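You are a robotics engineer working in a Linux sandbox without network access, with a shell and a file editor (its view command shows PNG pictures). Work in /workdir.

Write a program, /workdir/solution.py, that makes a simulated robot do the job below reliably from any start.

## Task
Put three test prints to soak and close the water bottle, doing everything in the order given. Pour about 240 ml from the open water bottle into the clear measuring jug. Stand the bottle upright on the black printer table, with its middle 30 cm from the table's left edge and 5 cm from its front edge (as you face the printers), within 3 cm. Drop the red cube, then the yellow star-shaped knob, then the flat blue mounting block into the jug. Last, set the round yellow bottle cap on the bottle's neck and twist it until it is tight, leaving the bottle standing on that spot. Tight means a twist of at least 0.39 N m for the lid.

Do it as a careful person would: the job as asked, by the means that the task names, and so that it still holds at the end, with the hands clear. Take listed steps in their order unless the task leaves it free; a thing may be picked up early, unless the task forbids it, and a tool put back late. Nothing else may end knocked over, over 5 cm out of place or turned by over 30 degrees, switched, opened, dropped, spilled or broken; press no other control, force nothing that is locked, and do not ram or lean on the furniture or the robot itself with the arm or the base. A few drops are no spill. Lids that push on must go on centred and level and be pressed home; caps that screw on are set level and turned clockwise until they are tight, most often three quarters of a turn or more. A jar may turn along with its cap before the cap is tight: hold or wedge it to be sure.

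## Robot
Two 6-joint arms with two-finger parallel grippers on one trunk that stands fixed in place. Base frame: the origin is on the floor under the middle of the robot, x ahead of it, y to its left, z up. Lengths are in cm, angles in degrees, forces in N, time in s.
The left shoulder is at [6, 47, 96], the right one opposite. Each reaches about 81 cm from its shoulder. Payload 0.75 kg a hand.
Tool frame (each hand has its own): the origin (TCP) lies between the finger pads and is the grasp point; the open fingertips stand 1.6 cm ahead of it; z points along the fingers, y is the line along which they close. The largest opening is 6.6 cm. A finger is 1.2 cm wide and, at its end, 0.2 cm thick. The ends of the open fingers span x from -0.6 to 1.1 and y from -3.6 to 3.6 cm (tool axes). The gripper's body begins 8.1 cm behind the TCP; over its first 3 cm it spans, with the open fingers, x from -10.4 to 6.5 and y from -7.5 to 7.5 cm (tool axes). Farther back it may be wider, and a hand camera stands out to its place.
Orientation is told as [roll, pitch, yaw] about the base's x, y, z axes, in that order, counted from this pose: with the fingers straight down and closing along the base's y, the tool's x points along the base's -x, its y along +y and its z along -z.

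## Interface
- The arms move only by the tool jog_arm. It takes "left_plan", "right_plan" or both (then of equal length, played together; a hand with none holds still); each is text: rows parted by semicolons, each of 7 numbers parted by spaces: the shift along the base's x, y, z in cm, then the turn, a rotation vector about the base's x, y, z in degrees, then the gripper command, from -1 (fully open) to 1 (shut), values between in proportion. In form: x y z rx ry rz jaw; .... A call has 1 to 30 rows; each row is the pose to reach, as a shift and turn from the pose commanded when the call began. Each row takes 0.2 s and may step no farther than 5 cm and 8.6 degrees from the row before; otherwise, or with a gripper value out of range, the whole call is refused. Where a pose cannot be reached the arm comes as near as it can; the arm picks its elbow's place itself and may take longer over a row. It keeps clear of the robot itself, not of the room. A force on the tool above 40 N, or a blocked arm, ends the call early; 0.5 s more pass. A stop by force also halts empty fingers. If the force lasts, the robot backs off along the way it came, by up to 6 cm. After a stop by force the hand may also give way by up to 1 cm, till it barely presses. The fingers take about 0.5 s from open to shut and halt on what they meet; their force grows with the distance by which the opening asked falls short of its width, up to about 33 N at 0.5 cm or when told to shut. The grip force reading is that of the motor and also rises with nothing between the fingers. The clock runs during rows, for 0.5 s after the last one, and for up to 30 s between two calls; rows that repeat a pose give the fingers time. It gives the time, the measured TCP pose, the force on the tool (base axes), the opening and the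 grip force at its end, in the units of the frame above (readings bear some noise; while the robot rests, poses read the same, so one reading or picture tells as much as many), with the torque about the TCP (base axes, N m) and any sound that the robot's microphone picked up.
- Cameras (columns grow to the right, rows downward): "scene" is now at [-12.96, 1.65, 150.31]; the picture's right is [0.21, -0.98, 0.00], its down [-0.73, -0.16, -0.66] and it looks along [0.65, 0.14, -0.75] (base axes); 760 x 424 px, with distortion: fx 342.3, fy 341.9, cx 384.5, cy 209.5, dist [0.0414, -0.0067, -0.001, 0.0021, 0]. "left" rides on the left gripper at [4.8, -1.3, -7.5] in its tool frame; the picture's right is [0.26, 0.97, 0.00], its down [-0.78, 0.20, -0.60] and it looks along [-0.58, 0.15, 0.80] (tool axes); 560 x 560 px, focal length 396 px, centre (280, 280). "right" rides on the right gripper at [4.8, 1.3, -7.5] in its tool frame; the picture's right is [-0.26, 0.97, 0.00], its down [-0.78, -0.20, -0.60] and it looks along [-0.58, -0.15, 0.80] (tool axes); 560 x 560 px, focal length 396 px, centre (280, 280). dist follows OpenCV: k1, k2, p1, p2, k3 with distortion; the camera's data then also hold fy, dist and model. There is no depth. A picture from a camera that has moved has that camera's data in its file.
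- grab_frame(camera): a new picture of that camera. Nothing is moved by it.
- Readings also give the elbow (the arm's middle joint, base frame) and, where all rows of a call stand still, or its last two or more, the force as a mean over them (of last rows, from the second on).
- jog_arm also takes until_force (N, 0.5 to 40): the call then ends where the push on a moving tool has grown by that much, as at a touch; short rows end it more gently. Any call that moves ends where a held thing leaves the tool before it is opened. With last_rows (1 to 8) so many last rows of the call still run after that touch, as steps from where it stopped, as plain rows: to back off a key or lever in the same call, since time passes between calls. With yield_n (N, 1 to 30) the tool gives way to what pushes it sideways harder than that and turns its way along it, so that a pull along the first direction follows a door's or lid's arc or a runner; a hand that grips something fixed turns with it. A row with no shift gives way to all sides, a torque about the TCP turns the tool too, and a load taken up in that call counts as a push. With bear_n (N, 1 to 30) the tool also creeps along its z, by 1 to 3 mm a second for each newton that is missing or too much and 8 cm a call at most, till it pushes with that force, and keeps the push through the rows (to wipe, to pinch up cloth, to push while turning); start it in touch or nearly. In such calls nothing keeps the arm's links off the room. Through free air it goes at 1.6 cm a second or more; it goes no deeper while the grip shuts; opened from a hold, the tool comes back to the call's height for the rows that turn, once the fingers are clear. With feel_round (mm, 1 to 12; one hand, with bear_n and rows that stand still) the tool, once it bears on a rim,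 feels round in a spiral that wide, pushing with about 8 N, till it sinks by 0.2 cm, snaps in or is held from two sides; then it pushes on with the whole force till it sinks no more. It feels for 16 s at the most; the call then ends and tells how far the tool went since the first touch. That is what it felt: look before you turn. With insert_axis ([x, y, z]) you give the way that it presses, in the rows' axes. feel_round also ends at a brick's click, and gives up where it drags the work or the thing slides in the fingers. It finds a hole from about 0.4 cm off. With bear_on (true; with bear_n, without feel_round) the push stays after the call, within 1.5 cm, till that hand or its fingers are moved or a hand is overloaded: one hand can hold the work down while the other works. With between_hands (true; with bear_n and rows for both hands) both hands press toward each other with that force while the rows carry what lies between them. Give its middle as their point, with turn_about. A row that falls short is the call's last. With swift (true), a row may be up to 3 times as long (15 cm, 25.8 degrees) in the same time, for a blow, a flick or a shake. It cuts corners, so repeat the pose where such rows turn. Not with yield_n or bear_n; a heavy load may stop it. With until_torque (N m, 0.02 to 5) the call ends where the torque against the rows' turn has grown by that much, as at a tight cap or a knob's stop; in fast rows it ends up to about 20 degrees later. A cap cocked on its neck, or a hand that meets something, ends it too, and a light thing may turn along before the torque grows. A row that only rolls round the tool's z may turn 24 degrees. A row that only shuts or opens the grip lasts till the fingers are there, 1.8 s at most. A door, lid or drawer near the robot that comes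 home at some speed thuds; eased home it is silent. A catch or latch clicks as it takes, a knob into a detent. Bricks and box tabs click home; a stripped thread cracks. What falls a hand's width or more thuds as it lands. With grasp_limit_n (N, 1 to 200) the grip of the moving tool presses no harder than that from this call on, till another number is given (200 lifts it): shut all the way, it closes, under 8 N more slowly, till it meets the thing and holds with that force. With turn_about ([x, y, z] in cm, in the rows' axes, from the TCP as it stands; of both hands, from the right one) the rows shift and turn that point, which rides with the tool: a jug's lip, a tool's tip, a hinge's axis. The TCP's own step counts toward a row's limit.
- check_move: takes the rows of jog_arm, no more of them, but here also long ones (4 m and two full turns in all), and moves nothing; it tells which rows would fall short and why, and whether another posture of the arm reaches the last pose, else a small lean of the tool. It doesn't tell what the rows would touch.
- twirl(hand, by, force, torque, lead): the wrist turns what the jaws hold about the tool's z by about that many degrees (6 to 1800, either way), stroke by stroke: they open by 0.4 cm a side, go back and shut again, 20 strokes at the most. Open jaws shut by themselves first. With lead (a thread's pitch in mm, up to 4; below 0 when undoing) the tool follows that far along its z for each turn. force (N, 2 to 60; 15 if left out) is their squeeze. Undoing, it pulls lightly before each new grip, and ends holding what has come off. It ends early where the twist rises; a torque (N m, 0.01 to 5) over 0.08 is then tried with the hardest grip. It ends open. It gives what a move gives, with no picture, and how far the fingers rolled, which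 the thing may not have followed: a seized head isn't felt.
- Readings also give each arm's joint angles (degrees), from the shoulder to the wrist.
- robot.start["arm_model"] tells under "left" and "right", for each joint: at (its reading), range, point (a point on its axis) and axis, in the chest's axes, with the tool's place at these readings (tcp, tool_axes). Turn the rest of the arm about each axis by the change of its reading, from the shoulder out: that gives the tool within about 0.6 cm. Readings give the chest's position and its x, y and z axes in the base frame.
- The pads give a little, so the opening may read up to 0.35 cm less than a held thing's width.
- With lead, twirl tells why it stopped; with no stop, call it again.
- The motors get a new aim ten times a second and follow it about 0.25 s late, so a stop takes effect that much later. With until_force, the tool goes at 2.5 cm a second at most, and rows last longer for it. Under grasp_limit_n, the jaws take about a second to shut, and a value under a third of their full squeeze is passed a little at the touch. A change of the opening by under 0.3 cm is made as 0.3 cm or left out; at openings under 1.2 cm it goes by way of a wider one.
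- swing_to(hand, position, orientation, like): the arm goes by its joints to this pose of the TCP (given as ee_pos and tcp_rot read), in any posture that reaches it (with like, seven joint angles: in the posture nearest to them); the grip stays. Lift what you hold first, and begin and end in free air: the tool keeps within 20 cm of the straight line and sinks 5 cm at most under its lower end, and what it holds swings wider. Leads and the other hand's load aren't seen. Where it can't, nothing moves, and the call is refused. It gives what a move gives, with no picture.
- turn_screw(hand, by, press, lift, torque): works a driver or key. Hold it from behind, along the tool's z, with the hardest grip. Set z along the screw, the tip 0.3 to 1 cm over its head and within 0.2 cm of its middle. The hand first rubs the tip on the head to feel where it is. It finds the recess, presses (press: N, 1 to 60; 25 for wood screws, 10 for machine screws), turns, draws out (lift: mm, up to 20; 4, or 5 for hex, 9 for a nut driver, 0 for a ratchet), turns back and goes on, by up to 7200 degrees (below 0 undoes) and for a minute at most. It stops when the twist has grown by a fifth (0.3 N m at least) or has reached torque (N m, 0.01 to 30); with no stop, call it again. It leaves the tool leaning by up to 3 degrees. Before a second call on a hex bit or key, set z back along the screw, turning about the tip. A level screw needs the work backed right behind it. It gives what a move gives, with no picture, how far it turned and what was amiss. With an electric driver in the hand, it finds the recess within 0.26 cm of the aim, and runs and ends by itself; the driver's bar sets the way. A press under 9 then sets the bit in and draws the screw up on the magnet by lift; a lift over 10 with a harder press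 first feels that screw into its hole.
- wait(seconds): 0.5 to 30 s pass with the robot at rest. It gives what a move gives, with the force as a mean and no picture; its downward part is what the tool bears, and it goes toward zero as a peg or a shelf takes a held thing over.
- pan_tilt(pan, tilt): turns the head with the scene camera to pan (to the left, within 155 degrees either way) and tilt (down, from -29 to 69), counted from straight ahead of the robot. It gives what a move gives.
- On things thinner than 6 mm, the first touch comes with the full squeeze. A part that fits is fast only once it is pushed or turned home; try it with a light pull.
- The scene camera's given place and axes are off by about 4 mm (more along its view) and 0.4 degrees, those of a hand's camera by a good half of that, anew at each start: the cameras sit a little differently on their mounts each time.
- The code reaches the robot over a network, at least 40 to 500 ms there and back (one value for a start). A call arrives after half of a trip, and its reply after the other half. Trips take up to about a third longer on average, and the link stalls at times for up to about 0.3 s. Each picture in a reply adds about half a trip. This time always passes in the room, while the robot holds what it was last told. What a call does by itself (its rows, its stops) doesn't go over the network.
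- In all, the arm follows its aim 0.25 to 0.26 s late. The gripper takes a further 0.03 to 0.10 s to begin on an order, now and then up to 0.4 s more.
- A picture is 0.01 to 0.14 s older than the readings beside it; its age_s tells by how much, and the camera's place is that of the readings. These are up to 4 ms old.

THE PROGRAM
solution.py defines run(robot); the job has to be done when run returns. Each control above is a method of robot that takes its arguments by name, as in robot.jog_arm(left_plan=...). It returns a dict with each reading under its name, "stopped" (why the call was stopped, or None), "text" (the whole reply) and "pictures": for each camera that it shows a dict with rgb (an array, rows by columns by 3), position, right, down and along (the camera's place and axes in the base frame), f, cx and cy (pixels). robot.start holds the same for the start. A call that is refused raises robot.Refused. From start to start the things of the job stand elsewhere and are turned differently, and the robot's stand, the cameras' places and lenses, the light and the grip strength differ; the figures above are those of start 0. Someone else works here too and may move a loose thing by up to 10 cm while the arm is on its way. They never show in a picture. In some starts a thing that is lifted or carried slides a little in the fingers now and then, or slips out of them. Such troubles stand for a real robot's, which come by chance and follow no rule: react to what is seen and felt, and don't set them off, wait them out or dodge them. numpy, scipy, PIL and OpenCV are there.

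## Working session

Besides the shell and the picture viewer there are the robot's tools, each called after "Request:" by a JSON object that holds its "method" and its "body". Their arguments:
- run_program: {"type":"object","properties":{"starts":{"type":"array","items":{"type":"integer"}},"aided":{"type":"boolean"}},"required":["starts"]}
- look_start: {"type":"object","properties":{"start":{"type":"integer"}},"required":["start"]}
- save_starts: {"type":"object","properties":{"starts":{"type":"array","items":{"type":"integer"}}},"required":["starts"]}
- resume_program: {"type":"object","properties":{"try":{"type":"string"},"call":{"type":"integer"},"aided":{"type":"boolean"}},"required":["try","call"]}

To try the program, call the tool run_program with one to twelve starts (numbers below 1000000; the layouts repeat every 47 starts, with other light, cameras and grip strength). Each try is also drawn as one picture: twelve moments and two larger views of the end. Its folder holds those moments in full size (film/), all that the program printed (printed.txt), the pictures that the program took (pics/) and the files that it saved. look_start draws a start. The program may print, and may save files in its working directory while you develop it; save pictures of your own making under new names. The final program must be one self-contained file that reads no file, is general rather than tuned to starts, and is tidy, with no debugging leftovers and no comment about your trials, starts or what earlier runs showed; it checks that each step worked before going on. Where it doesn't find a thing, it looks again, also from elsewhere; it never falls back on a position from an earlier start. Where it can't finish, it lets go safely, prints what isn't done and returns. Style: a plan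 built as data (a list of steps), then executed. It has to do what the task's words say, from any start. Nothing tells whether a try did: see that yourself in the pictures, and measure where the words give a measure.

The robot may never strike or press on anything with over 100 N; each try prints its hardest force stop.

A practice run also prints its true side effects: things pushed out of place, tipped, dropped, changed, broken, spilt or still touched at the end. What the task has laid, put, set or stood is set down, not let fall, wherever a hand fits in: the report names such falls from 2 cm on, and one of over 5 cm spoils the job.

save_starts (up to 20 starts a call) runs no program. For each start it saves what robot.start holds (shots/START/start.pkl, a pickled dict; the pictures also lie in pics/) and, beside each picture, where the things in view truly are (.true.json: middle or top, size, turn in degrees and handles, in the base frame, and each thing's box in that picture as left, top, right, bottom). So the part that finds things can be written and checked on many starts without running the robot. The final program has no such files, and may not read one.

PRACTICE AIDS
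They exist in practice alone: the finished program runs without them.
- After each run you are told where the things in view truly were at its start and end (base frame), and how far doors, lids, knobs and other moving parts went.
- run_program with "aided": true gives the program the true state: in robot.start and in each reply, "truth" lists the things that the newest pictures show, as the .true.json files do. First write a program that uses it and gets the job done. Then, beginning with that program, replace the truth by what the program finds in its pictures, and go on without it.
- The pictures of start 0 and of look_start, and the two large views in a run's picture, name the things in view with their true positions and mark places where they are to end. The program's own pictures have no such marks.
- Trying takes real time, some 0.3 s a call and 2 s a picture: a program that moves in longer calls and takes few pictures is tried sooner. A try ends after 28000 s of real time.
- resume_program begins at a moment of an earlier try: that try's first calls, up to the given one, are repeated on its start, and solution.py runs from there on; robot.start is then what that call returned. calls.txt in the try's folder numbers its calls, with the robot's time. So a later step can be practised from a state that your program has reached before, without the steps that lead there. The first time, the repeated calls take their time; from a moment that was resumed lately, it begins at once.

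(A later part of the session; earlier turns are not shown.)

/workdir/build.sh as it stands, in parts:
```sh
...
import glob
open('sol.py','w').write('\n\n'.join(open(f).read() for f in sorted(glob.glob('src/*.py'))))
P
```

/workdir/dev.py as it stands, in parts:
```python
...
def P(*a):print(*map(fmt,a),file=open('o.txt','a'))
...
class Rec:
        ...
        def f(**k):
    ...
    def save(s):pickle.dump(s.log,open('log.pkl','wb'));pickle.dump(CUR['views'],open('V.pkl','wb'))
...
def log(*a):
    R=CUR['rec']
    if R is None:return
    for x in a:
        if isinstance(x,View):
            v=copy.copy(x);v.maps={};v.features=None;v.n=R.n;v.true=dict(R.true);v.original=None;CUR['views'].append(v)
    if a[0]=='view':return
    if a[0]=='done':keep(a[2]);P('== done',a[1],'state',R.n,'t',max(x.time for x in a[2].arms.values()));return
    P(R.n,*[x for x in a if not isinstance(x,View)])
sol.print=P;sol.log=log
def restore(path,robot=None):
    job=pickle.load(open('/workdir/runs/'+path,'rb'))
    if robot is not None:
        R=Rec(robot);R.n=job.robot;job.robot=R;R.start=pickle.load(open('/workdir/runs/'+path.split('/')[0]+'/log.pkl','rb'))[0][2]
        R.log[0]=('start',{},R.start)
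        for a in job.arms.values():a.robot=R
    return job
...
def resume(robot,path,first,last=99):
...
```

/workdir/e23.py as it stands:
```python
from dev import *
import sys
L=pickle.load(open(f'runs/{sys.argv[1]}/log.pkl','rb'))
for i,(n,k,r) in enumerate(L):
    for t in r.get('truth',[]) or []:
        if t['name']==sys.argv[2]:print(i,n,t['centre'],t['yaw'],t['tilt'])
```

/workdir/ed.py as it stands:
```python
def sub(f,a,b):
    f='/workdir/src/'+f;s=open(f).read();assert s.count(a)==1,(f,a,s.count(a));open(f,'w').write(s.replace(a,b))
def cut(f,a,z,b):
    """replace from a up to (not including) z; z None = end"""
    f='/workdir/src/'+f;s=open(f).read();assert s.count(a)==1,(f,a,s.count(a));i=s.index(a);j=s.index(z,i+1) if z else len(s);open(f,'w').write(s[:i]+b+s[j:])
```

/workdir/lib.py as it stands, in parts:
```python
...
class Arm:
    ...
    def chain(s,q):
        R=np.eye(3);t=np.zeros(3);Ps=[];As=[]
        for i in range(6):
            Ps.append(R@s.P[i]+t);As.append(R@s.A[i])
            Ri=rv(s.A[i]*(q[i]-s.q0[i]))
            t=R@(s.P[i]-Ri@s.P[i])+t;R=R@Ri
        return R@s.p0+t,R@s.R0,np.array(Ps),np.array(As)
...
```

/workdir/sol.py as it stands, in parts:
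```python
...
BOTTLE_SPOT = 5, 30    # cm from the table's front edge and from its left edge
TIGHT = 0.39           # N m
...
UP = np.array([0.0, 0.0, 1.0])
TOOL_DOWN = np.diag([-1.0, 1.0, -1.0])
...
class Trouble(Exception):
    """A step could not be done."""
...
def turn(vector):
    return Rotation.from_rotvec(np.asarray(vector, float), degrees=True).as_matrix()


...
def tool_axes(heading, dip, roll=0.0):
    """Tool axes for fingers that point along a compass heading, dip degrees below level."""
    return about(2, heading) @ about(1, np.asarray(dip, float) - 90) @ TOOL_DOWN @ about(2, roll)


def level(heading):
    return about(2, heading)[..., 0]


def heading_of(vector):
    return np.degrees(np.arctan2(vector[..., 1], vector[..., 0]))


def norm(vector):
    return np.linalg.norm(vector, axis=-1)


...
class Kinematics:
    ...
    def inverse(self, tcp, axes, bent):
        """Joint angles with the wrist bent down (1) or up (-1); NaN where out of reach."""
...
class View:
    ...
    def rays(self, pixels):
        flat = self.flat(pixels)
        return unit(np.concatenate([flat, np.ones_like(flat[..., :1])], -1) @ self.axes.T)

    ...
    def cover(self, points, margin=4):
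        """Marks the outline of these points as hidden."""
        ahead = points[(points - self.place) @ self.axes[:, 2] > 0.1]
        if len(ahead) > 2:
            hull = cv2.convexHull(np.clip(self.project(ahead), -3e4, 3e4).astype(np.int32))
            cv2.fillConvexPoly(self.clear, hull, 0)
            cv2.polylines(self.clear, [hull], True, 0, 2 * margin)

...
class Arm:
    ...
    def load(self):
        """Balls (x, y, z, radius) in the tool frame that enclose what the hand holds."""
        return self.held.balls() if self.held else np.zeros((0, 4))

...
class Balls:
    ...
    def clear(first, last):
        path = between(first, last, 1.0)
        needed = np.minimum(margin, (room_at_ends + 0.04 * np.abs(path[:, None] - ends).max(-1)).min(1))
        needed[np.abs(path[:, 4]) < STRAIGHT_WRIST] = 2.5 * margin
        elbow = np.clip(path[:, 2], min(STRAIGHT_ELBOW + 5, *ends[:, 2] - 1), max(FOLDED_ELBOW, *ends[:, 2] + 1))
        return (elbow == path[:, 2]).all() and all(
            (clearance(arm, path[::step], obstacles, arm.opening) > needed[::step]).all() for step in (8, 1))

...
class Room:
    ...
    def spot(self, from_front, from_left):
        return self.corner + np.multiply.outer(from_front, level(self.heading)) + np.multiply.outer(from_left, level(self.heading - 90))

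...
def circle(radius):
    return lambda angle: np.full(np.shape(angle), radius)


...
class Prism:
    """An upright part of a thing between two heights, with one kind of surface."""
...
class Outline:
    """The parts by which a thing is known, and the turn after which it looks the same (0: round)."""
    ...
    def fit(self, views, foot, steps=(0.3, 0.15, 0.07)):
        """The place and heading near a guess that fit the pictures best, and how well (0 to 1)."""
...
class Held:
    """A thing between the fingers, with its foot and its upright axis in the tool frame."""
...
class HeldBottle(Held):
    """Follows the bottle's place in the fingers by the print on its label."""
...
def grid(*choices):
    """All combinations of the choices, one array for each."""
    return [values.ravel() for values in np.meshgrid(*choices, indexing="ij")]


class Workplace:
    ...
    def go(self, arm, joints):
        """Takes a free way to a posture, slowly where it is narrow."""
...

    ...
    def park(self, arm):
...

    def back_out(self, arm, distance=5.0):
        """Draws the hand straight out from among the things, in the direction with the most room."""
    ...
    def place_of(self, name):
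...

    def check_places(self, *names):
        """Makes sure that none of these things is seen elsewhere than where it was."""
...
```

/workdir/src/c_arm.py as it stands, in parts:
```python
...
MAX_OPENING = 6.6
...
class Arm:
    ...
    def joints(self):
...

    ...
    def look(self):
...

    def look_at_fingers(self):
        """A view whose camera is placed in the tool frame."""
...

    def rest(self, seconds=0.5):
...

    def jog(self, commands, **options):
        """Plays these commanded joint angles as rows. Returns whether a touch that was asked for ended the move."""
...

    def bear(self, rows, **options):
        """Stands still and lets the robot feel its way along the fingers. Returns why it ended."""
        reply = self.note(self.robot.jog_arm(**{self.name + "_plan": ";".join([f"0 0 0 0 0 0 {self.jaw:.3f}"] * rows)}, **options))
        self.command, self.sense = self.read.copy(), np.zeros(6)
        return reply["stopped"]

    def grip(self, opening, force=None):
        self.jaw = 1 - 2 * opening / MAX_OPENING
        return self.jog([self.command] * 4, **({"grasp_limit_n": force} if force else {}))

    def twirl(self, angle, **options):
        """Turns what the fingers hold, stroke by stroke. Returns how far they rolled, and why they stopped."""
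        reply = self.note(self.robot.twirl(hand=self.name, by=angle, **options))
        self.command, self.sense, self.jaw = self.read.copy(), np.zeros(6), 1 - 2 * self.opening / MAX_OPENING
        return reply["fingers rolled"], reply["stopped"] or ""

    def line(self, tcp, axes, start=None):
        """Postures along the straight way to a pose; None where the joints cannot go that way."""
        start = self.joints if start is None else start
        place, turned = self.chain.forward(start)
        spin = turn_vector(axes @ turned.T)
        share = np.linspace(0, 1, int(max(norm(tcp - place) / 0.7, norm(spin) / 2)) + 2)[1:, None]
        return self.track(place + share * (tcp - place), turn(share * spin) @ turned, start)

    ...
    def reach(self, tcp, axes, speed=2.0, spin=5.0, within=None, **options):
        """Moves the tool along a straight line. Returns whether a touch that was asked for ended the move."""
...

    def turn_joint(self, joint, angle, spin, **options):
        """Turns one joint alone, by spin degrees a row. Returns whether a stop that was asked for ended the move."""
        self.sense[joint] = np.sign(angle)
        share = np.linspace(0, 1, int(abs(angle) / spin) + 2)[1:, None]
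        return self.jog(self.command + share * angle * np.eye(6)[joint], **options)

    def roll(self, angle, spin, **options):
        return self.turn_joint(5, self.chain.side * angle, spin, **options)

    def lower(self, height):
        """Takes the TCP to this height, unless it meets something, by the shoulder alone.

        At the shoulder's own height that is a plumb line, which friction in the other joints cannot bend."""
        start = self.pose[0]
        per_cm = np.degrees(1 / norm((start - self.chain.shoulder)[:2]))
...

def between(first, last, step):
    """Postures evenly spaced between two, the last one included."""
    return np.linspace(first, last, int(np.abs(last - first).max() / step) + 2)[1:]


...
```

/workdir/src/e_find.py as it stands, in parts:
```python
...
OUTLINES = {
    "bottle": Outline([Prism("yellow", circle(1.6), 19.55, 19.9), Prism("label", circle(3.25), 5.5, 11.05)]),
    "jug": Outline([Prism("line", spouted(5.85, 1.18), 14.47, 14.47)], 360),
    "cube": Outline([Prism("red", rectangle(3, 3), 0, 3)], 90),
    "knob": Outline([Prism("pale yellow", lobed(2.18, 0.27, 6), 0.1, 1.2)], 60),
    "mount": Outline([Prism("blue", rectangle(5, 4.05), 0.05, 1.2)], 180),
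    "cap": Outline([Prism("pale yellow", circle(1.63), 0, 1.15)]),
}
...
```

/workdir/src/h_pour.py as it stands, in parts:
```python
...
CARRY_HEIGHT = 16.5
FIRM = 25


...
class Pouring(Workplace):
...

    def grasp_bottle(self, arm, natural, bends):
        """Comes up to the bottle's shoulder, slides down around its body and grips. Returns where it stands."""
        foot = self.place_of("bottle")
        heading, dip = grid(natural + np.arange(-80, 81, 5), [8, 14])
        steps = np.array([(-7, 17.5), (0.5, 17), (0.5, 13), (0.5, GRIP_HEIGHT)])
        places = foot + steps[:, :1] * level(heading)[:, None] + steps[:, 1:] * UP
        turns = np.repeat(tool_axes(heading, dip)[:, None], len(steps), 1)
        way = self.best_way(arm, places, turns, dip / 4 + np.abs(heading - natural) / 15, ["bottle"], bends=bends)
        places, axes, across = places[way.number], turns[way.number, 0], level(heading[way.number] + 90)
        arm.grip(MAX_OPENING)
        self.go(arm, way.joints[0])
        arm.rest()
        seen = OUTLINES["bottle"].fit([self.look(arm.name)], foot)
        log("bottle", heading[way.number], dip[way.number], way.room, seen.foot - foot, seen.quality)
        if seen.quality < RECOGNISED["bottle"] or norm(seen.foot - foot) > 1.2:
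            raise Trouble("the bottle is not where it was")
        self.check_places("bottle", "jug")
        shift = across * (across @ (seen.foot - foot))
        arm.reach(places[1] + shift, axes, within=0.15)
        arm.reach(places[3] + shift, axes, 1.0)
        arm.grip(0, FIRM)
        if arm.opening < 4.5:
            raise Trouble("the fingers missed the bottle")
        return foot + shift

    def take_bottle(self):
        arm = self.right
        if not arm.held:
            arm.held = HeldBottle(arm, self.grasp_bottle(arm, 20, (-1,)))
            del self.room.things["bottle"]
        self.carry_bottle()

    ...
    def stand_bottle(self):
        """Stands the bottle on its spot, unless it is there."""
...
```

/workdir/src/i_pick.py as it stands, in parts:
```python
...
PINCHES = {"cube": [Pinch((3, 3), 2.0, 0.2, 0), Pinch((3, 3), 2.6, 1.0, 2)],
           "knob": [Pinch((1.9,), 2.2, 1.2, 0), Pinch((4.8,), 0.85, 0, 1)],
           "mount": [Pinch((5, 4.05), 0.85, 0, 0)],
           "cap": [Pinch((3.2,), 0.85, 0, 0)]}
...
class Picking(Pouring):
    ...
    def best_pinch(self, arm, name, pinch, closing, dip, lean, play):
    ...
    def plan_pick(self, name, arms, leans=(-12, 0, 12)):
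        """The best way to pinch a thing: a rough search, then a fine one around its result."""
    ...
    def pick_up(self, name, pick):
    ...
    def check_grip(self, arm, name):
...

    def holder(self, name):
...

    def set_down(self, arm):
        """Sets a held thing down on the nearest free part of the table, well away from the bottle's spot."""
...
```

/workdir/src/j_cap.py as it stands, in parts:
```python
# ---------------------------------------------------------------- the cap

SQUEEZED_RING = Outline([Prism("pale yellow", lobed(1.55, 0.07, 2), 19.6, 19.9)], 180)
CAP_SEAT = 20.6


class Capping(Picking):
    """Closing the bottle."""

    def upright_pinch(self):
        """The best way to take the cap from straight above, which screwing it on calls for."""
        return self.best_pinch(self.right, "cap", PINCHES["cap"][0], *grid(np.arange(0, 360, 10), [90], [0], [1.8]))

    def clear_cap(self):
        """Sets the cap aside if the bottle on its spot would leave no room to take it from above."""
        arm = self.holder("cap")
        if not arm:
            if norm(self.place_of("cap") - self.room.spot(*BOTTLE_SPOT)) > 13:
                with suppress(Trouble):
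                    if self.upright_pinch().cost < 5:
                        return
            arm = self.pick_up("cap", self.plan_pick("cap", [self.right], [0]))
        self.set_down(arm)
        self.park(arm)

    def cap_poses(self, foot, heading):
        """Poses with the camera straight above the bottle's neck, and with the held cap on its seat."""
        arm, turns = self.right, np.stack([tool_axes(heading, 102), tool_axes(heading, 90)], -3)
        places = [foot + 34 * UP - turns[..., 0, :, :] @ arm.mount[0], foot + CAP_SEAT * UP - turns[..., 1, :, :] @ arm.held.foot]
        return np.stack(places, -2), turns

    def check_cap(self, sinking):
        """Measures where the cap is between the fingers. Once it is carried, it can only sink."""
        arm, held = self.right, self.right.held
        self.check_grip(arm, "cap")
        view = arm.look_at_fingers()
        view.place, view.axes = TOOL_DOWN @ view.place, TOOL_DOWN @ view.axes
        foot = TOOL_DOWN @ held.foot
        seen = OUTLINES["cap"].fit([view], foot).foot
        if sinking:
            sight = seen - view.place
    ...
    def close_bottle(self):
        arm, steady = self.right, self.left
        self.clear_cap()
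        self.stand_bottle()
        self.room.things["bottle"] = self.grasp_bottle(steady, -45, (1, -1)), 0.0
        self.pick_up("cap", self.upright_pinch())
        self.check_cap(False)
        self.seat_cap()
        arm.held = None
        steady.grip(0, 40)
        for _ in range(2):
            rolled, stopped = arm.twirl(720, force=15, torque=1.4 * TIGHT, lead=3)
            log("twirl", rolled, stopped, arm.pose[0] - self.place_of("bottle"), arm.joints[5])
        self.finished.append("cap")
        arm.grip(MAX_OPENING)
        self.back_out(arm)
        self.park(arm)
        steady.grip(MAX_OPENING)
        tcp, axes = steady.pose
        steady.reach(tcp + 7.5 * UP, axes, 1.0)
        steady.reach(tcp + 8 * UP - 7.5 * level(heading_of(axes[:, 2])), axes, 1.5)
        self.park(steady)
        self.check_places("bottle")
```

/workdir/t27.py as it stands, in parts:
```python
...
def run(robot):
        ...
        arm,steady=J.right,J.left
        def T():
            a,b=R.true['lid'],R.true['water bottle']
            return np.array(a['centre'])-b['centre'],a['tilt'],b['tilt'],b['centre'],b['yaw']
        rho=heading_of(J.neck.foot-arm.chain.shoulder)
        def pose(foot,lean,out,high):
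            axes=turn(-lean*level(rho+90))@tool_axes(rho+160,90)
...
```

View /workdir/v/a.png

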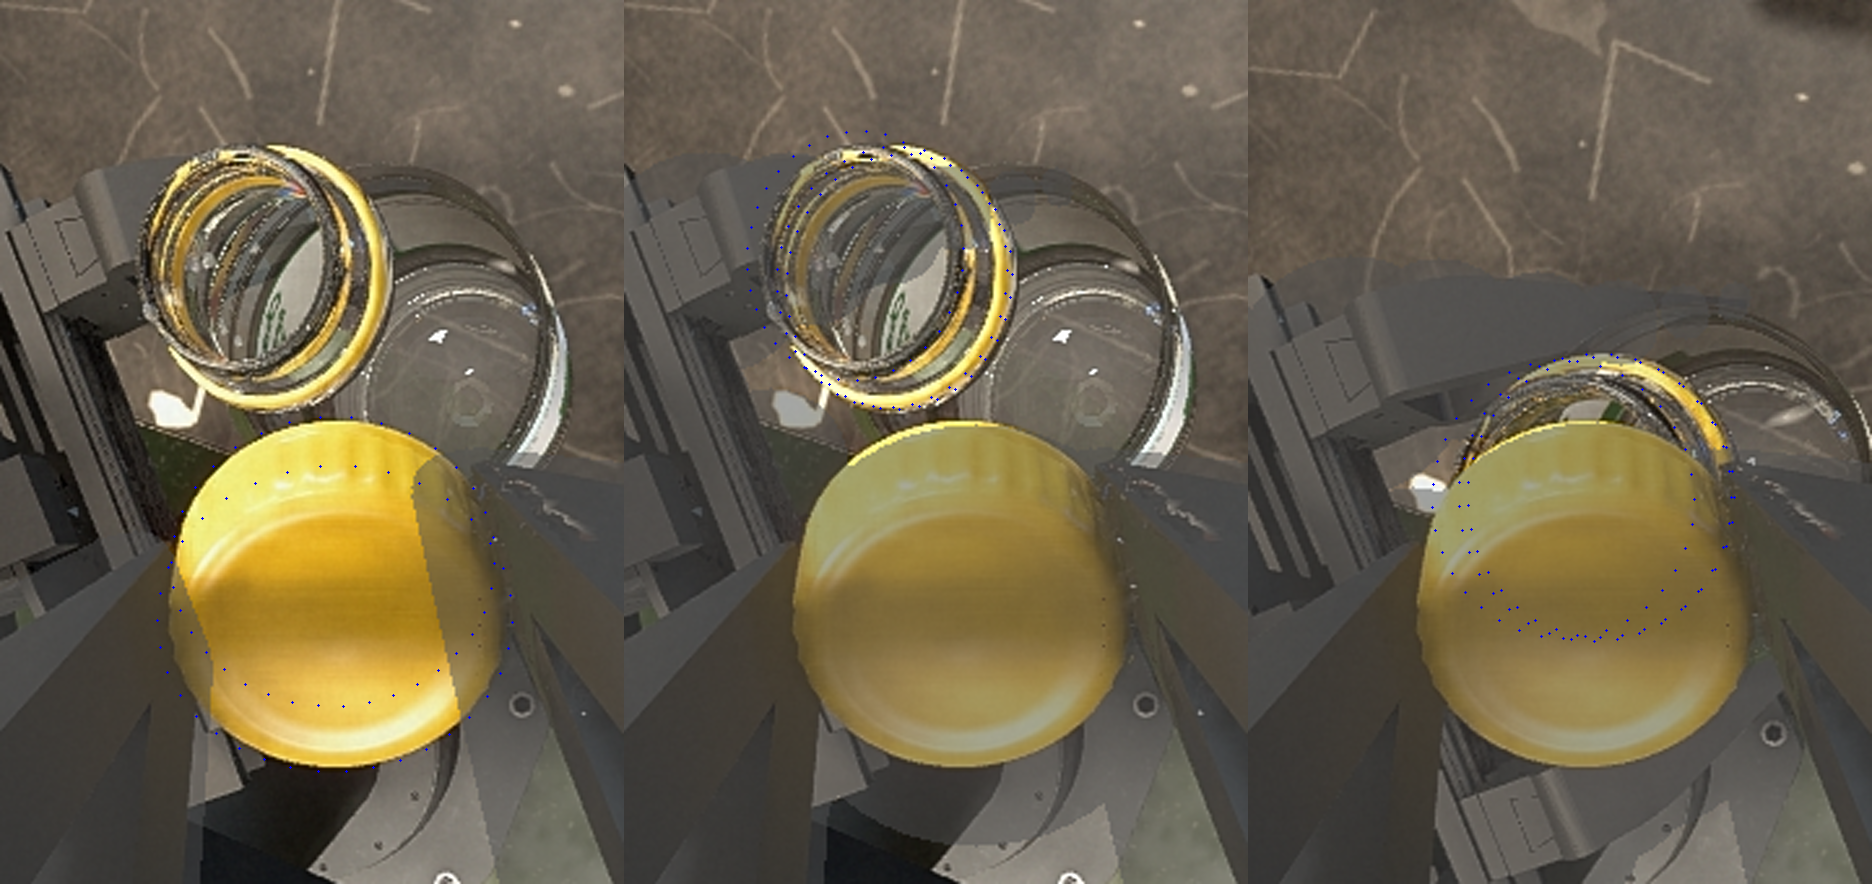

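```bash
cd /workdir; cat > e29.py <<'P'
from dev import *
J=restore('030_start6/state327.pkl')
V=pickle.load(open('runs/035_start6/V.pkl','rb'));W=pickle.load(open('runs/030_start6/V.pkl','rb'));X=pickle.load(open('runs/034_start6/V.pkl','rb'))
top=[v for v in W if v.n==327][0]
for v in (top,V[1],V[5],V[9]):v.clear[:]=255;v.cover(v.place+v.rays(np.array([[215,250.],[345,250],[280,165],[230,185],[330,185]]))*9) if v is not top else 0
for r in (1.48,1.52,1.56,1.6):
  for lo,hi in ((19.6,19.9),(19.5,19.9)):
    o=Outline([Prism("pale yellow", circle(r), lo, hi)])
    print(r,lo,*[(lambda f:f'{f.foot[:2]} {f.quality:.2f}')(o.fit([v],J.neck.foot,(0.3,.15,.07,.04))) for v in (top,V[1],V[5],V[9])])
C=[v for v in W if v.n in(322,326)]+[V[0],X[0]]
for r in (1.55,1.58,1.61,1.64):
  for hi in (1.0,1.15):
    o=Outline([Prism("pale yellow", circle(r), 0, hi)])
    print(r,hi,*[(lambda f:f'{(TOOL_DOWN@f.foot)[:2]} {f.quality:.2f}')(o.fit([v],TOOL_DOWN@[0,0,z],(0.15,.07,.03))) for v,z in zip(C,(1.72,1.87,1.87,1.87))])
P
python3 e29.py; python3 e23.py 035_start6 'water bottle' | sed -n '5p;27p;44p'; python3 e23.py 030_start6 'water bottle' | sed -n '29p'
```

```text
1.48 19.6 [ 33.98 -14.91] 0.17 [ 33.99 -14.68] 0.45 [ 33.48 -14.33] 0.31 [ 33.72 -14.28] 0.40
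1.48 19.5 [ 33.98 -14.91] 0.16 [ 34.   -14.67] 0.45 [ 33.49 -14.33] 0.31 [ 33.7  -14.26] 0.34
1.52 19.6 [ 33.8  -14.56] 0.19 [ 33.78 -14.68] 0.51 [ 33.62 -14.41] 0.42 [ 33.54 -14.34] 0.43
1.52 19.5 [ 33.8  -14.56] 0.20 [ 33.77 -14.68] 0.49 [ 33.62 -14.41] 0.38 [ 33.55 -14.35] 0.36
1.56 19.6 [ 33.87 -14.7 ] 0.32 [ 33.84 -14.64] 0.53 [ 33.63 -14.37] 0.54 [ 33.57 -14.3 ] 0.48
1.56 19.5 [ 33.91 -14.7 ] 0.27 [ 33.84 -14.6 ] 0.50 [ 33.62 -14.33] 0.52 [ 33.58 -14.26] 0.46
1.6 19.6 [ 33.84 -14.75] 0.59 [ 33.87 -14.6 ] 0.56 [ 33.65 -14.32] 0.59 [ 33.58 -14.24] 0.54
1.6 19.5 [ 33.86 -14.76] 0.55 [ 33.88 -14.56] 0.57 [ 33.65 -14.3 ] 0.62 [ 33.58 -14.23] 0.54
1.55 1.0 [-0.01  0.01] 0.53 [ 0.01 -0.02] 0.54 [-0.26 -0.02] 0.39 [-0.01 -0.06] 0.40
1.55 1.15 [-0.01  0.01] 0.55 [ 0.03 -0.02] 0.59 [ 0.02 -0.04] 0.47 [ 0.02 -0.05] 0.48
1.58 1.0 [-0.04  0.01] 0.55 [-0.01  0.02] 0.59 [-0.02 -0.04] 0.43 [-0.01 -0.05] 0.43
1.58 1.15 [-0.03  0.02] 0.55 [-0.02 -0.01] 0.63 [-0.07  0.03] 0.53 [-0.05  0.01] 0.54
1.61 1.0 [-0.07  0.02] 0.55 [-0.07  0.  ] 0.59 [-0.05 -0.03] 0.51 [-0.05 -0.03] 0.51
1.61 1.15 [-0.06  0.03] 0.53 [-0.05  0.01] 0.63 [-0.05 -0.03] 0.57 [-0.05 -0.03] 0.57
1.64 1.0 [-0.1   0.03] 0.58 [-0.1 -0. ] 0.61 [-0.11 -0.03] 0.52 [-0.12 -0.02] 0.55
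1.64 1.15 [-0.1   0.04] 0.54 [-0.07  0.03] 0.61 [-0.06 -0.01] 0.53 [-0.07 -0.01] 0.54
4 grab_frame [34.1, -14.9, 86.6] -165.0 0
26 grab_frame [33.9, -14.6, 86.6] -164.0 0
43 grab_frame [33.8, -14.5, 86.6] -160.0 0
28 grab_frame [34.1, -14.9, 86.7] -165.0 0
```

```bash
cd /workdir; python3 - <<'P'
from ed import *
cut('c_arm.py','    def turn_joint(self','def between(','''    def roll(self, angle, spin, **options):
        """Turns the last joint alone, by spin degrees a row. Returns whether a stop that was asked for ended it."""
        step = np.array([0, 0, 0, 0, 0, self.chain.side * angle])
        self.sense[5] = np.sign(step[5])
        return self.jog(self.command + np.linspace(0, 1, int(abs(angle) / spin) + 2)[1:, None] * step, **options)


''')
cut('c_arm.py','    def bear(self','    def grip(','')
cut('c_arm.py','    def twirl(self','    def line(','')
sub('e_find.py','circle(1.63)','circle(1.61)')
sub('h_pour.py','''    def grasp_bottle(self, arm, natural, bends):
        """Comes up to the bottle's shoulder, slides down around its body and grips. Returns where it stands."""''','''    def reach_around_bottle(self, arm, natural, bends):
        """Comes up to the bottle's shoulder and slides the open fingers down around its body."""''')
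sub('h_pour.py','''        arm.grip(0, FIRM)
        if arm.opening < 4.5:
            raise Trouble("the fingers missed the bottle")
        return foot + shift
''','''        self.room.things["bottle"] = foot + shift, 0.0

    def grip_bottle(self, arm, force):
        arm.grip(0, force)
        if arm.opening < 4.5:
            raise Trouble("the fingers missed the bottle")
''')
sub('h_pour.py','''            arm.held = HeldBottle(arm, self.grasp_bottle(arm, 20, (-1,)))
            del self.room.things["bottle"]''','''            self.reach_around_bottle(arm, 20, (-1,))
            self.grip_bottle(arm, FIRM)
            arm.held = HeldBottle(arm, self.room.things.pop("bottle")[0])''')
sub('h_pour.py','FIRM = 25\n','FIRM, HARDEST = 25, 200\n')
sub('i_pick.py','arm.grip(0, FIRM)','arm.grip(0, HARDEST)')
import re,glob
for f in glob.glob('src/*.py'):
    s=open(f).read();open(f,'w').write(s.replace('self.finished','self.placed'))
open('src/j_cap.py','w').write('''# ---------------------------------------------------------------- the cap

RING = Outline([Prism("pale yellow", circle(1.6), 19.6, 19.9)])
RIM, CAP_SEAT = 21.25, 20.55
CAP_IN_FINGERS = np.array([0, 0, 1.65])
WRIST_TRAVEL = 160

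# The cap's way onto the neck: its tilt, how far short of the neck's axis and how far above the rim it is, cm a row.
BESIDE_NECK = 28, 4.6, 2.0
HOOK_READY = 28, 0.9, 0.15
HOOKING = [((28, -0.4, 0.15), 0.2), ((0, -0.55, -0.5), 0.2), ((0, 0, -0.75), 0.2)]


class Capping(Picking):
    """Closing the bottle: the left hand steadies it, the right one works the cap."""

    def __init__(self, robot):
        super().__init__(robot)
        self.twisted = 0.0

    def upright_pinch(self):
        """The best way to take the cap from straight above, which screwing it on calls for."""
        return self.best_pinch(self.right, "cap", PINCHES["cap"][0], *grid(np.arange(0, 360, 10), [90], [0], [1.8]))

    def clear_cap(self):
        """Sets the cap aside if the bottle on its spot would leave no room to take it from above."""
        arm = self.holder("cap")
        if not arm:
            if norm(self.place_of("cap") - self.room.spot(*BOTTLE_SPOT)) > 13:
                with suppress(Trouble):
                    if self.upright_pinch().cost < 5:
                        return
            arm = self.pick_up("cap", self.plan_pick("cap", [self.right], [0]))
        self.set_down(arm)
        self.park(arm)

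    def cap_pose(self, tilt, short, above):
        """A pose of the right hand with the cap at the neck, tilted in the arm's plane, the wrist wound back."""
        arm, foot = self.right, self.place_of("bottle")
        outward = heading_of(foot - arm.chain.shoulder)
        axes = turn(-tilt * level(outward + 90)) @ tool_axes(outward + WRIST_TRAVEL, 90)
        cap = arm.held.foot if arm.held else CAP_IN_FINGERS
        return foot + (RIM + above) * UP - short * level(outward) - axes @ cap, axes

    def measure_cap(self, carried):
        """Finds the cap between the fingers. On the way it can only have sunk."""
        arm, held = self.right, self.right.held
        self.check_grip(arm, "cap")
        view = arm.look_at_fingers()
        view.place, view.axes = TOOL_DOWN @ view.place, TOOL_DOWN @ view.axes
        foot = TOOL_DOWN @ held.foot
        seen = OUTLINES["cap"].fit([view], foot, (0.2, 0.07, 0.03)).foot
        if carried:
            sight = seen - view.place
            seen = np.append(foot[:2], view.place[2] + sight[2] * (foot - view.place)[0] / sight[0])
        log("cap in hand", held.foot, TOOL_DOWN @ seen, view)
        held.foot = TOOL_DOWN @ seen * [1, 0, 1]

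    def find_bottle_by(self, outline, height):
        """Corrects the bottle's place by a close look at its top. Returns whether that is seen."""
        view = self.right.look()
        seen = outline.fit([view], self.place_of("bottle") + height * UP)
        log("top", seen.foot - height * UP - self.place_of("bottle"), seen.quality, view)
        if seen.quality > 0.25:
            self.room.things["bottle"] = seen.foot - height * UP, 0.0
        return seen.quality > 0.25

    def seat_cap(self):
        """Hooks the tilted cap over the neck, which centres it, then levels it and lets it go."""
        arm = self.right
        self.pick_up("cap", self.upright_pinch())
        self.measure_cap(carried=False)
        self.go(arm, arm.chain.inverse(*self.cap_pose(*BESIDE_NECK), 1))
        arm.rest()
        self.measure_cap(carried=True)
        if not self.find_bottle_by(RING, 0):
            raise Trouble("the bottle's neck is not seen")
        arm.reach(*self.cap_pose(*np.add(HOOK_READY, (0, 0.7, 0.7))), 0.5)
        arm.reach(*self.cap_pose(*HOOK_READY), 0.3, within=0.1)
        for pose, speed in HOOKING:
            arm.reach(*self.cap_pose(*pose), speed, 1.5)
            log("   hook", arm.pose[0] - self.cap_pose(*pose)[0], "T")
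        self.check_grip(arm, "cap")
        arm.grip(5.5)
        arm.held, self.twisted = None, 0.0
        self.placed.append("cap")

    def grip_seated_cap(self):
        arm = self.right
        arm.grip(5.5)
        if norm(arm.pose[0] - self.cap_pose(0, 0, 0)[0]) < 3:
            arm.reach(arm.pose[0] + 2.5 * UP, arm.pose[1], 0.8)
        self.go(arm, arm.chain.inverse(*self.cap_pose(0, 0, 2.5), 1))
        arm.rest()
        if not self.find_bottle_by(OUTLINES["cap"], CAP_SEAT):
            self.placed.remove("cap")
            raise Trouble("the cap is not on the neck")
        arm.reach(*self.cap_pose(0, 0, CAP_SEAT - RIM), 0.5, within=0.12)
        arm.grip(0, HARDEST)
        self.check_grip(arm, "cap")
        arm.reach(arm.pose[0] - 0.4 * UP, arm.pose[1], 0.2)
        log("   gripped", arm.pose[0] - self.cap_pose(0, 0, CAP_SEAT - RIM)[0], arm.opening, "T")

    def twist_cap(self, most, spin, torque):
        """Turns the cap clockwise, as far as the wrist goes. Returns whether the twist rose by this torque."""
        arm, before = self.right, self.right.joints[5]
        risen = arm.roll(min(most, WRIST_TRAVEL + 8 - before), spin, until_torque=torque)
        self.twisted += arm.joints[5] - before
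        log("   twisted", self.twisted, risen, arm.torque, "T")
        return risen or arm.torque[2] > torque

    def screw_cap(self):
        """Runs the cap down its thread and tightens it. A cap that jams early or never bites is taken off."""
        arm = self.right
        for _ in range(3):
            self.grip_seated_cap()
            if self.twist_cap(360, 6, 0.5 * TIGHT):
                if self.twisted < 150:
                    break
                if self.twist_cap(30, 1, 1.5 * TIGHT) or arm.torque[2] > 1.25 * TIGHT:
                    return
            elif self.twisted > 600:
                break
        else:
            raise Trouble("the cap is not tight yet")
        arm.roll(-WRIST_TRAVEL - 8 - arm.joints[5], 6)
        arm.held = Held("cap", arm, arm.pose[0] + arm.pose[1] @ CAP_IN_FINGERS)
        self.placed.remove("cap")
        arm.reach(arm.pose[0] + 4 * UP, arm.pose[1], 0.4)
        raise Trouble("the cap does not catch its thread")

    def close_bottle(self):
        arm, steady = self.right, self.left
        if "cap" not in self.placed:
            self.clear_cap()
        self.stand_bottle()
        self.reach_around_bottle(steady, -45, (1, -1))
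        if "cap" not in self.placed:
            self.seat_cap()
        self.grip_bottle(steady, HARDEST)
        self.screw_cap()
        arm.grip(MAX_OPENING)
        self.back_out(arm)
        self.park(arm)
        steady.grip(MAX_OPENING)
        tcp, axes = steady.pose
        steady.reach(tcp + 7.5 * UP, axes, 1.0)
        steady.reach(tcp + 8 * UP - 7.5 * level(heading_of(axes[:, 2])), axes, 1.5)
        self.park(steady)
        self.check_places("bottle")
''')
s=open('dev.py').read()
s=s.replace("    P(R.n,*[x for x in a if not isinstance(x,View)])","""    def T():
        if 'lid' not in R.true or 'water bottle' not in R.true:return ''
        a,b=R.true['lid'],R.true['water bottle']
        return np.array(a['centre'])-b['centre'],a['tilt'],b['tilt'],a['yaw'],b['yaw']
    P(R.n,*[T() if isinstance(x,str) and x=='T' else x for x in a if not isinstance(x,View)])""")
s=s.replace("    if robot is not None:\n","    if hasattr(job,'finished'):job.placed=job.finished\n    job.twisted=getattr(job,'twisted',0.)\n    if robot is not None:\n")
open('dev.py','w').write(s)
P
sh build.sh; cat > solution.py <<'P'
import sys
sys.path.insert(0,'/workdir')
from dev import *
def run(robot):resume(robot,'026_start6/state298.pkl',7)
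P
```

```text
(no output)
```

Request:
{"method": "resume_program", "body": {"try": "026_start6", "call": 298, "aided": true}}

```text
start 6: the program ran to its end; ended at 639 s after 63 calls; force stops 0; side effects: none; picture: runs/036_start6/film.png
truly, at the start (base frame, cm): water bottle middle [43.5, -8.6, 86.6], turned -179.0 degrees; measuring jug middle [37.3, 9.5, 83.2], turned -14.0 degrees; printer table top [40.0, -2.0, 76.0], turned -90.0 degrees; printed cube middle [32.0, -3.0, 77.5], turned -149.0 degrees; printed knob middle [43.4, -16.5, 77.3], turned 170.0 degrees; printed mount middle [44.0, -23.0, 77.0], turned -90.0 degrees; belt tension knob middle [48.7, -4.0, 81.6], turned to 150.0 degrees (shut 0.0, open 180.0); lid middle [33.0, -9.0, 76.6], turned -90.0 degrees; printed bracket middle [35.1, -23.8, 77.0], turned 2.0 degrees; blue mount brass insert middle [44.0, -23.0, 78.3], slid to -0.0 (shut 0.0, open 0.6); printed fan cover middle [39.3, -31.3, 77.3], turned -85.0 degrees; data cable middle [51.8, -2.8, 78.5]; filament scrap middle [47.7, -24.1, 76.2], turned -70.0 degrees; motor cable middle [62.9, 10.1, 82.9]
truly, at the end (base frame, cm): water bottle middle [33.8, -14.7, 86.6], turned -167.0 degrees; measuring jug middle [37.3, 9.5, 83.2], turned -14.0 degrees; printer table top [40.0, -2.0, 76.0], turned -90.0 degrees; printed cube middle [37.6, 11.7, 80.4], turned -160.0 degrees; printed knob middle [37.0, 7.7, 80.6], turned 138.0 degrees; printed mount middle [33.3, 10.2, 79.6], turned -93.0 degrees; lid middle [33.8, -14.7, 97.0], turned 180.0 degrees; large printer print key middle [32.9, -51.0, 81.1], slid to -0.0 (shut 0.0, open 0.2); large printer heat key middle [32.9, -53.3, 81.1], slid to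 -0.0 (shut 0.0, open 0.2); large printer park key middle [32.9, -55.5, 81.1], slid to -0.0 (shut 0.0, open 0.2); printed fan cover middle [39.3, -31.3, 77.3], turned -85.0 degrees; printed bracket middle [35.1, -23.8, 77.0], turned 2.0 degrees
truly, parts that move: belt tension knob turns from 0 (shut) to 180 (open) degrees: 150 at the start, 150 to 150 on the way, 150 at the end; blue mount brass insert slides from 0 (shut) to 6 (open) mm: -0 at the start, -0 to -0 on the way, 0 at the end; large printer print key slides from 0 (shut) to 2 (open) mm: -0 at the start, -0 to -0 on the way, -0 at the end; large printer heat key slides from 0 (shut) to 2 (open) mm: -0 at the start, -0 to -0 on the way, -0 at the end; large printer park key slides from 0 (shut) to 2 (open) mm: -0 at the start, -0 to -0 on the way, -0 at the end; small printer print key slides from 0 (shut) to 2 (open) mm: -0 at the start, -0 to -0 on the way, -0 at the end; small printer heat key slides from 0 (shut) to 2 (open) mm: -0 at the start, -0 to -0 on the way, -0 at the end; small printer park key slides from 0 (shut) to 2 (open) mm: -0 at the start, -0 to -0 on the way, -0 at the end
```

```bash
cd /workdir; cat runs/036_start6/o.txt | cut -c1-300
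```

```text
302 bottle -50 8 2.51 [-0.24 0.15 0. ] 0.48
305 check bottle [-0.21 0.13 0. ] 0.37
305 check jug [-0. -0. 0.] 0.46
313 pick cap right [0.69 20. 90. 0. 5. ] [0.11 -0.08 0. ] 0 0.94
318 at [0.01 0.01 -0.1 ] [-0.7 -0.3 6.1]
321 opening 3.04
322 cap in hand [-0. 0. 1.72] [-0.04 0.06 1.72]
326 cap in hand [-0.04 0. 1.72] [-0.04 0. 1.73]
327 top [0.07 0.07 0. ] 0.64
334 hook [-0.16 -0.18 -0.31] ([-0.1 -0.2 10.9] 27 1 84.00 -166.00)
335 hook [-0.02 0.11 -0.04] ([0.4 0.3 10.7] 3 3 82.00 -167.00)
336 hook [0.08 0.32 0.19] ([0.3 0.2 10.7] 2 2 82.00 -167.00)
343 top [-0.22 0.19 0. ] 0.85
348 gripped [0.18 0.07 -0.06] 2.99 ([0.1 0.1 10.6] 1 1 81.00 -167.00)
STOP 350 jog_arm stopped in row 16 (right hand): the torque grew by the amount asked; the commanded pose is now the measured one
350 twisted 254.46 True [-0.49 0.42 -0.45] ([0.1 0. 10.3] 0 1 -173.00 -167.00)
STOP 351 jog_arm stopped in row 19 (right hand): the torque grew by the amount asked; the commanded pose is now the measured one
351 twisted 267.58 True [-0.38 0.3 0.01] ([0. 0. 10.3] 0 0 179.00 -167.00)
361 check bottle [-0.11 0.01 0. ] 0.42
== done screw the cap on tight state 361 t 638.00
== done leave the bottle on its spot state 361 t 638.00
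```

```bash
cd /workdir; cat > t27.py <<'P'
from dev import *
def run(robot):
    J=restore('036_start6/state361.pkl',robot);R=J.robot;R.n=348
    try:
        arm,steady=J.right,J.left
        arm.rest();arm.command=arm.read.copy();arm.jaw=1;steady.jaw=1
        def T():
            return [(R.true[n]['yaw'],R.true[n]['tilt']) for n in('lid','water bottle')]
        P(R.n,T(),arm.joints[5]);q=arm.joints[5];c=arm.command[5]
        arm.roll(215,6)
        for i in range(20):
            arm.roll(4 if i<17 else 10,2)
            P(R.n,arm.command[5]-c,arm.joints[5]-q,arm.torque[2],T(),arm.opening)
        for i in range(10):
            arm.roll(-4,2)
            P(R.n,arm.command[5]-c,arm.joints[5]-q,arm.torque[2],T(),arm.opening)
    except Exception:P(traceback.format_exc()[-900:])
    finally:R.save()
P
echo "import sys
sys.path.insert(0,'/workdir')
from t27 import run" > solution.py
```

```text
(no output)
```

Request:
{"method": "resume_program", "body": {"try": "036_start6", "call": 348, "aided": true}}

```text
start 6: the program ran to its end; ended at 651 s after 33 calls; force stops 0; side effects: water bottle is still touched; water bottle/cap is still touched; picture: runs/037_start6/film.png
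truly, at the start (base frame, cm): water bottle middle [43.5, -8.6, 86.6], turned -179.0 degrees; measuring jug middle [37.3, 9.5, 83.2], turned -14.0 degrees; printer table top [40.0, -2.0, 76.0], turned -90.0 degrees; printed cube middle [32.0, -3.0, 77.5], turned -149.0 degrees; printed knob middle [43.4, -16.5, 77.3], turned 170.0 degrees; printed mount middle [44.0, -23.0, 77.0], turned -90.0 degrees; belt tension knob middle [48.7, -4.0, 81.6], turned to 150.0 degrees (shut 0.0, open 180.0); lid middle [33.0, -9.0, 76.6], turned -90.0 degrees; printed bracket middle [35.1, -23.8, 77.0], turned 2.0 degrees; blue mount brass insert middle [44.0, -23.0, 78.3], slid to -0.0 (shut 0.0, open 0.6); printed fan cover middle [39.3, -31.3, 77.3], turned -85.0 degrees; data cable middle [51.8, -2.8, 78.5]; filament scrap middle [47.7, -24.1, 76.2], turned -70.0 degrees; motor cable middle [62.9, 10.1, 82.9]
truly, at the end (base frame, cm): water bottle middle [33.8, -14.9, 86.7], turned -167.0 degrees; measuring jug middle [37.3, 9.5, 83.2], turned -14.0 degrees; printer table top [40.0, -2.0, 76.0], turned -90.0 degrees; printed cube middle [37.6, 11.7, 80.4], turned -160.0 degrees; printed knob middle [37.0, 7.7, 80.6], turned 138.0 degrees; printed mount middle [33.3, 10.2, 79.6], turned -93.0 degrees; lid middle [34.1, -15.2, 97.1], turned 160.0 degrees; printed bracket middle [35.1, -23.8, 77.0], turned 2.0 degrees; belt tension knob middle [48.7, -4.0, 81.6], turned to 150.0 degrees (shut 0.0, open 180.0); printed fan cover middle [39.3, -31.3, 77.3], turned -85.0 degrees; data cable middle [51.8, -2.8, 78.5]; small build plate middle [63.9, -4.8, 85.4], turned -90.0 degrees; large printer print key middle [32.9, -51.0, 81.1], slid to -0.0 (shut 0.0, open 0.2); motor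 cable middle [62.9, 10.1, 82.9]; small printer head middle [72.9, -17.2, 93.9], slid to -0.0 (shut -22.0, open 0.0); camera cable middle [68.3, -39.1, 82.0]
truly, parts that move: belt tension knob turns from 0 (shut) to 180 (open) degrees: 150 at the start, 150 to 150 on the way, 150 at the end; blue mount brass insert slides from 0 (shut) to 6 (open) mm: -0 at the start, -0 to -0 on the way, -0 at the end; large printer print key slides from 0 (shut) to 2 (open) mm: -0 at the start, -0 to -0 on the way, -0 at the end; large printer heat key slides from 0 (shut) to 2 (open) mm: -0 at the start, -0 to -0 on the way, -0 at the end; large printer park key slides from 0 (shut) to 2 (open) mm: -0 at the start, -0 to -0 on the way, -0 at the end; small printer print key slides from 0 (shut) to 2 (open) mm: -0 at the start, -0 to -0 on the way, -0 at the end; small printer heat key slides from 0 (shut) to 2 (open) mm: -0 at the start, -0 to -0 on the way, -0 at the end; small printer park key slides from 0 (shut) to 2 (open) mm: -0 at the start, -0 to -0 on the way, -0 at the end
```

```bash
cd /workdir; cat runs/037_start6/o.txt | cut -c1-300
```

```text
349 ((70.00 1) (-167.00 1)) -159.91
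352 219.00 218.92 0.04 ((-149.00 0) (-167.00 1)) 3.04
353 223.00 222.94 0.09 ((-153.00 0) (-167.00 1)) 3.04
354 227.00 226.81 0.06 ((-157.00 0) (-167.00 1)) 3.04
355 231.00 231.19 0.10 ((-161.00 0) (-167.00 0)) 3.04
356 235.00 234.95 0.04 ((-165.00 0) (-167.00 0)) 3.04
357 239.00 238.66 0.12 ((-169.00 0) (-167.00 0)) 3.04
358 243.00 242.70 0.11 ((-173.00 0) (-167.00 0)) 3.04
359 247.00 246.59 0.20 ((-177.00 0) (-167.00 0)) 3.04
360 251.00 249.88 0.29 ((-180.00 0) (-167.00 1)) 3.04
361 255.00 253.48 0.44 ((177.00 0) (-167.00 1)) 3.04
362 259.00 257.17 0.47 ((175.00 1) (-167.00 1)) 3.04
363 263.00 261.82 0.33 ((175.00 1) (-167.00 1)) 3.02
364 267.00 265.51 0.44 ((175.00 1) (-167.00 1)) 2.99
365 271.00 269.28 0.54 ((174.00 1) (-167.00 1)) 2.99
366 275.00 272.68 0.63 ((172.00 1) (-167.00 1)) 2.99
367 279.00 276.65 0.63 ((170.00 1) (-167.00 1)) 2.99
368 283.00 281.20 0.50 ((170.00 1) (-167.00 0)) 2.99
369 293.00 290.09 0.79 ((164.00 0) (-168.00 0)) 2.99
370 303.00 300.89 0.54 ((158.00 0) (-168.00 0)) 2.94
371 313.00 309.36 1.01 ((158.00 0) (-168.00 0)) 2.91
372 309.00 308.87 0.12 ((159.00 0) (-169.00 0)) 2.91
373 305.00 306.92 -0.42 ((159.00 0) (-168.00 0)) 2.89
374 301.00 302.40 -0.39 ((159.00 0) (-168.00 0)) 2.78
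375 297.00 298.51 -0.36 ((159.00 1) (-168.00 1)) 2.73
376 293.00 295.39 -0.64 ((159.00 1) (-168.00 1)) 2.70
377 289.00 290.93 -0.46 ((160.00 1) (-167.00 1)) 2.63
378 285.00 286.73 -0.41 ((160.00 1) (-167.00 2)) 2.52
379 281.00 282.56 -0.45 ((160.00 2) (-167.00 2)) 2.42
380 277.00 279.00 -0.48 ((161.00 2) (-167.00 2)) 2.34
381 273.00 274.08 -0.32 ((160.00 3) (-167.00 3)) 2.21
```

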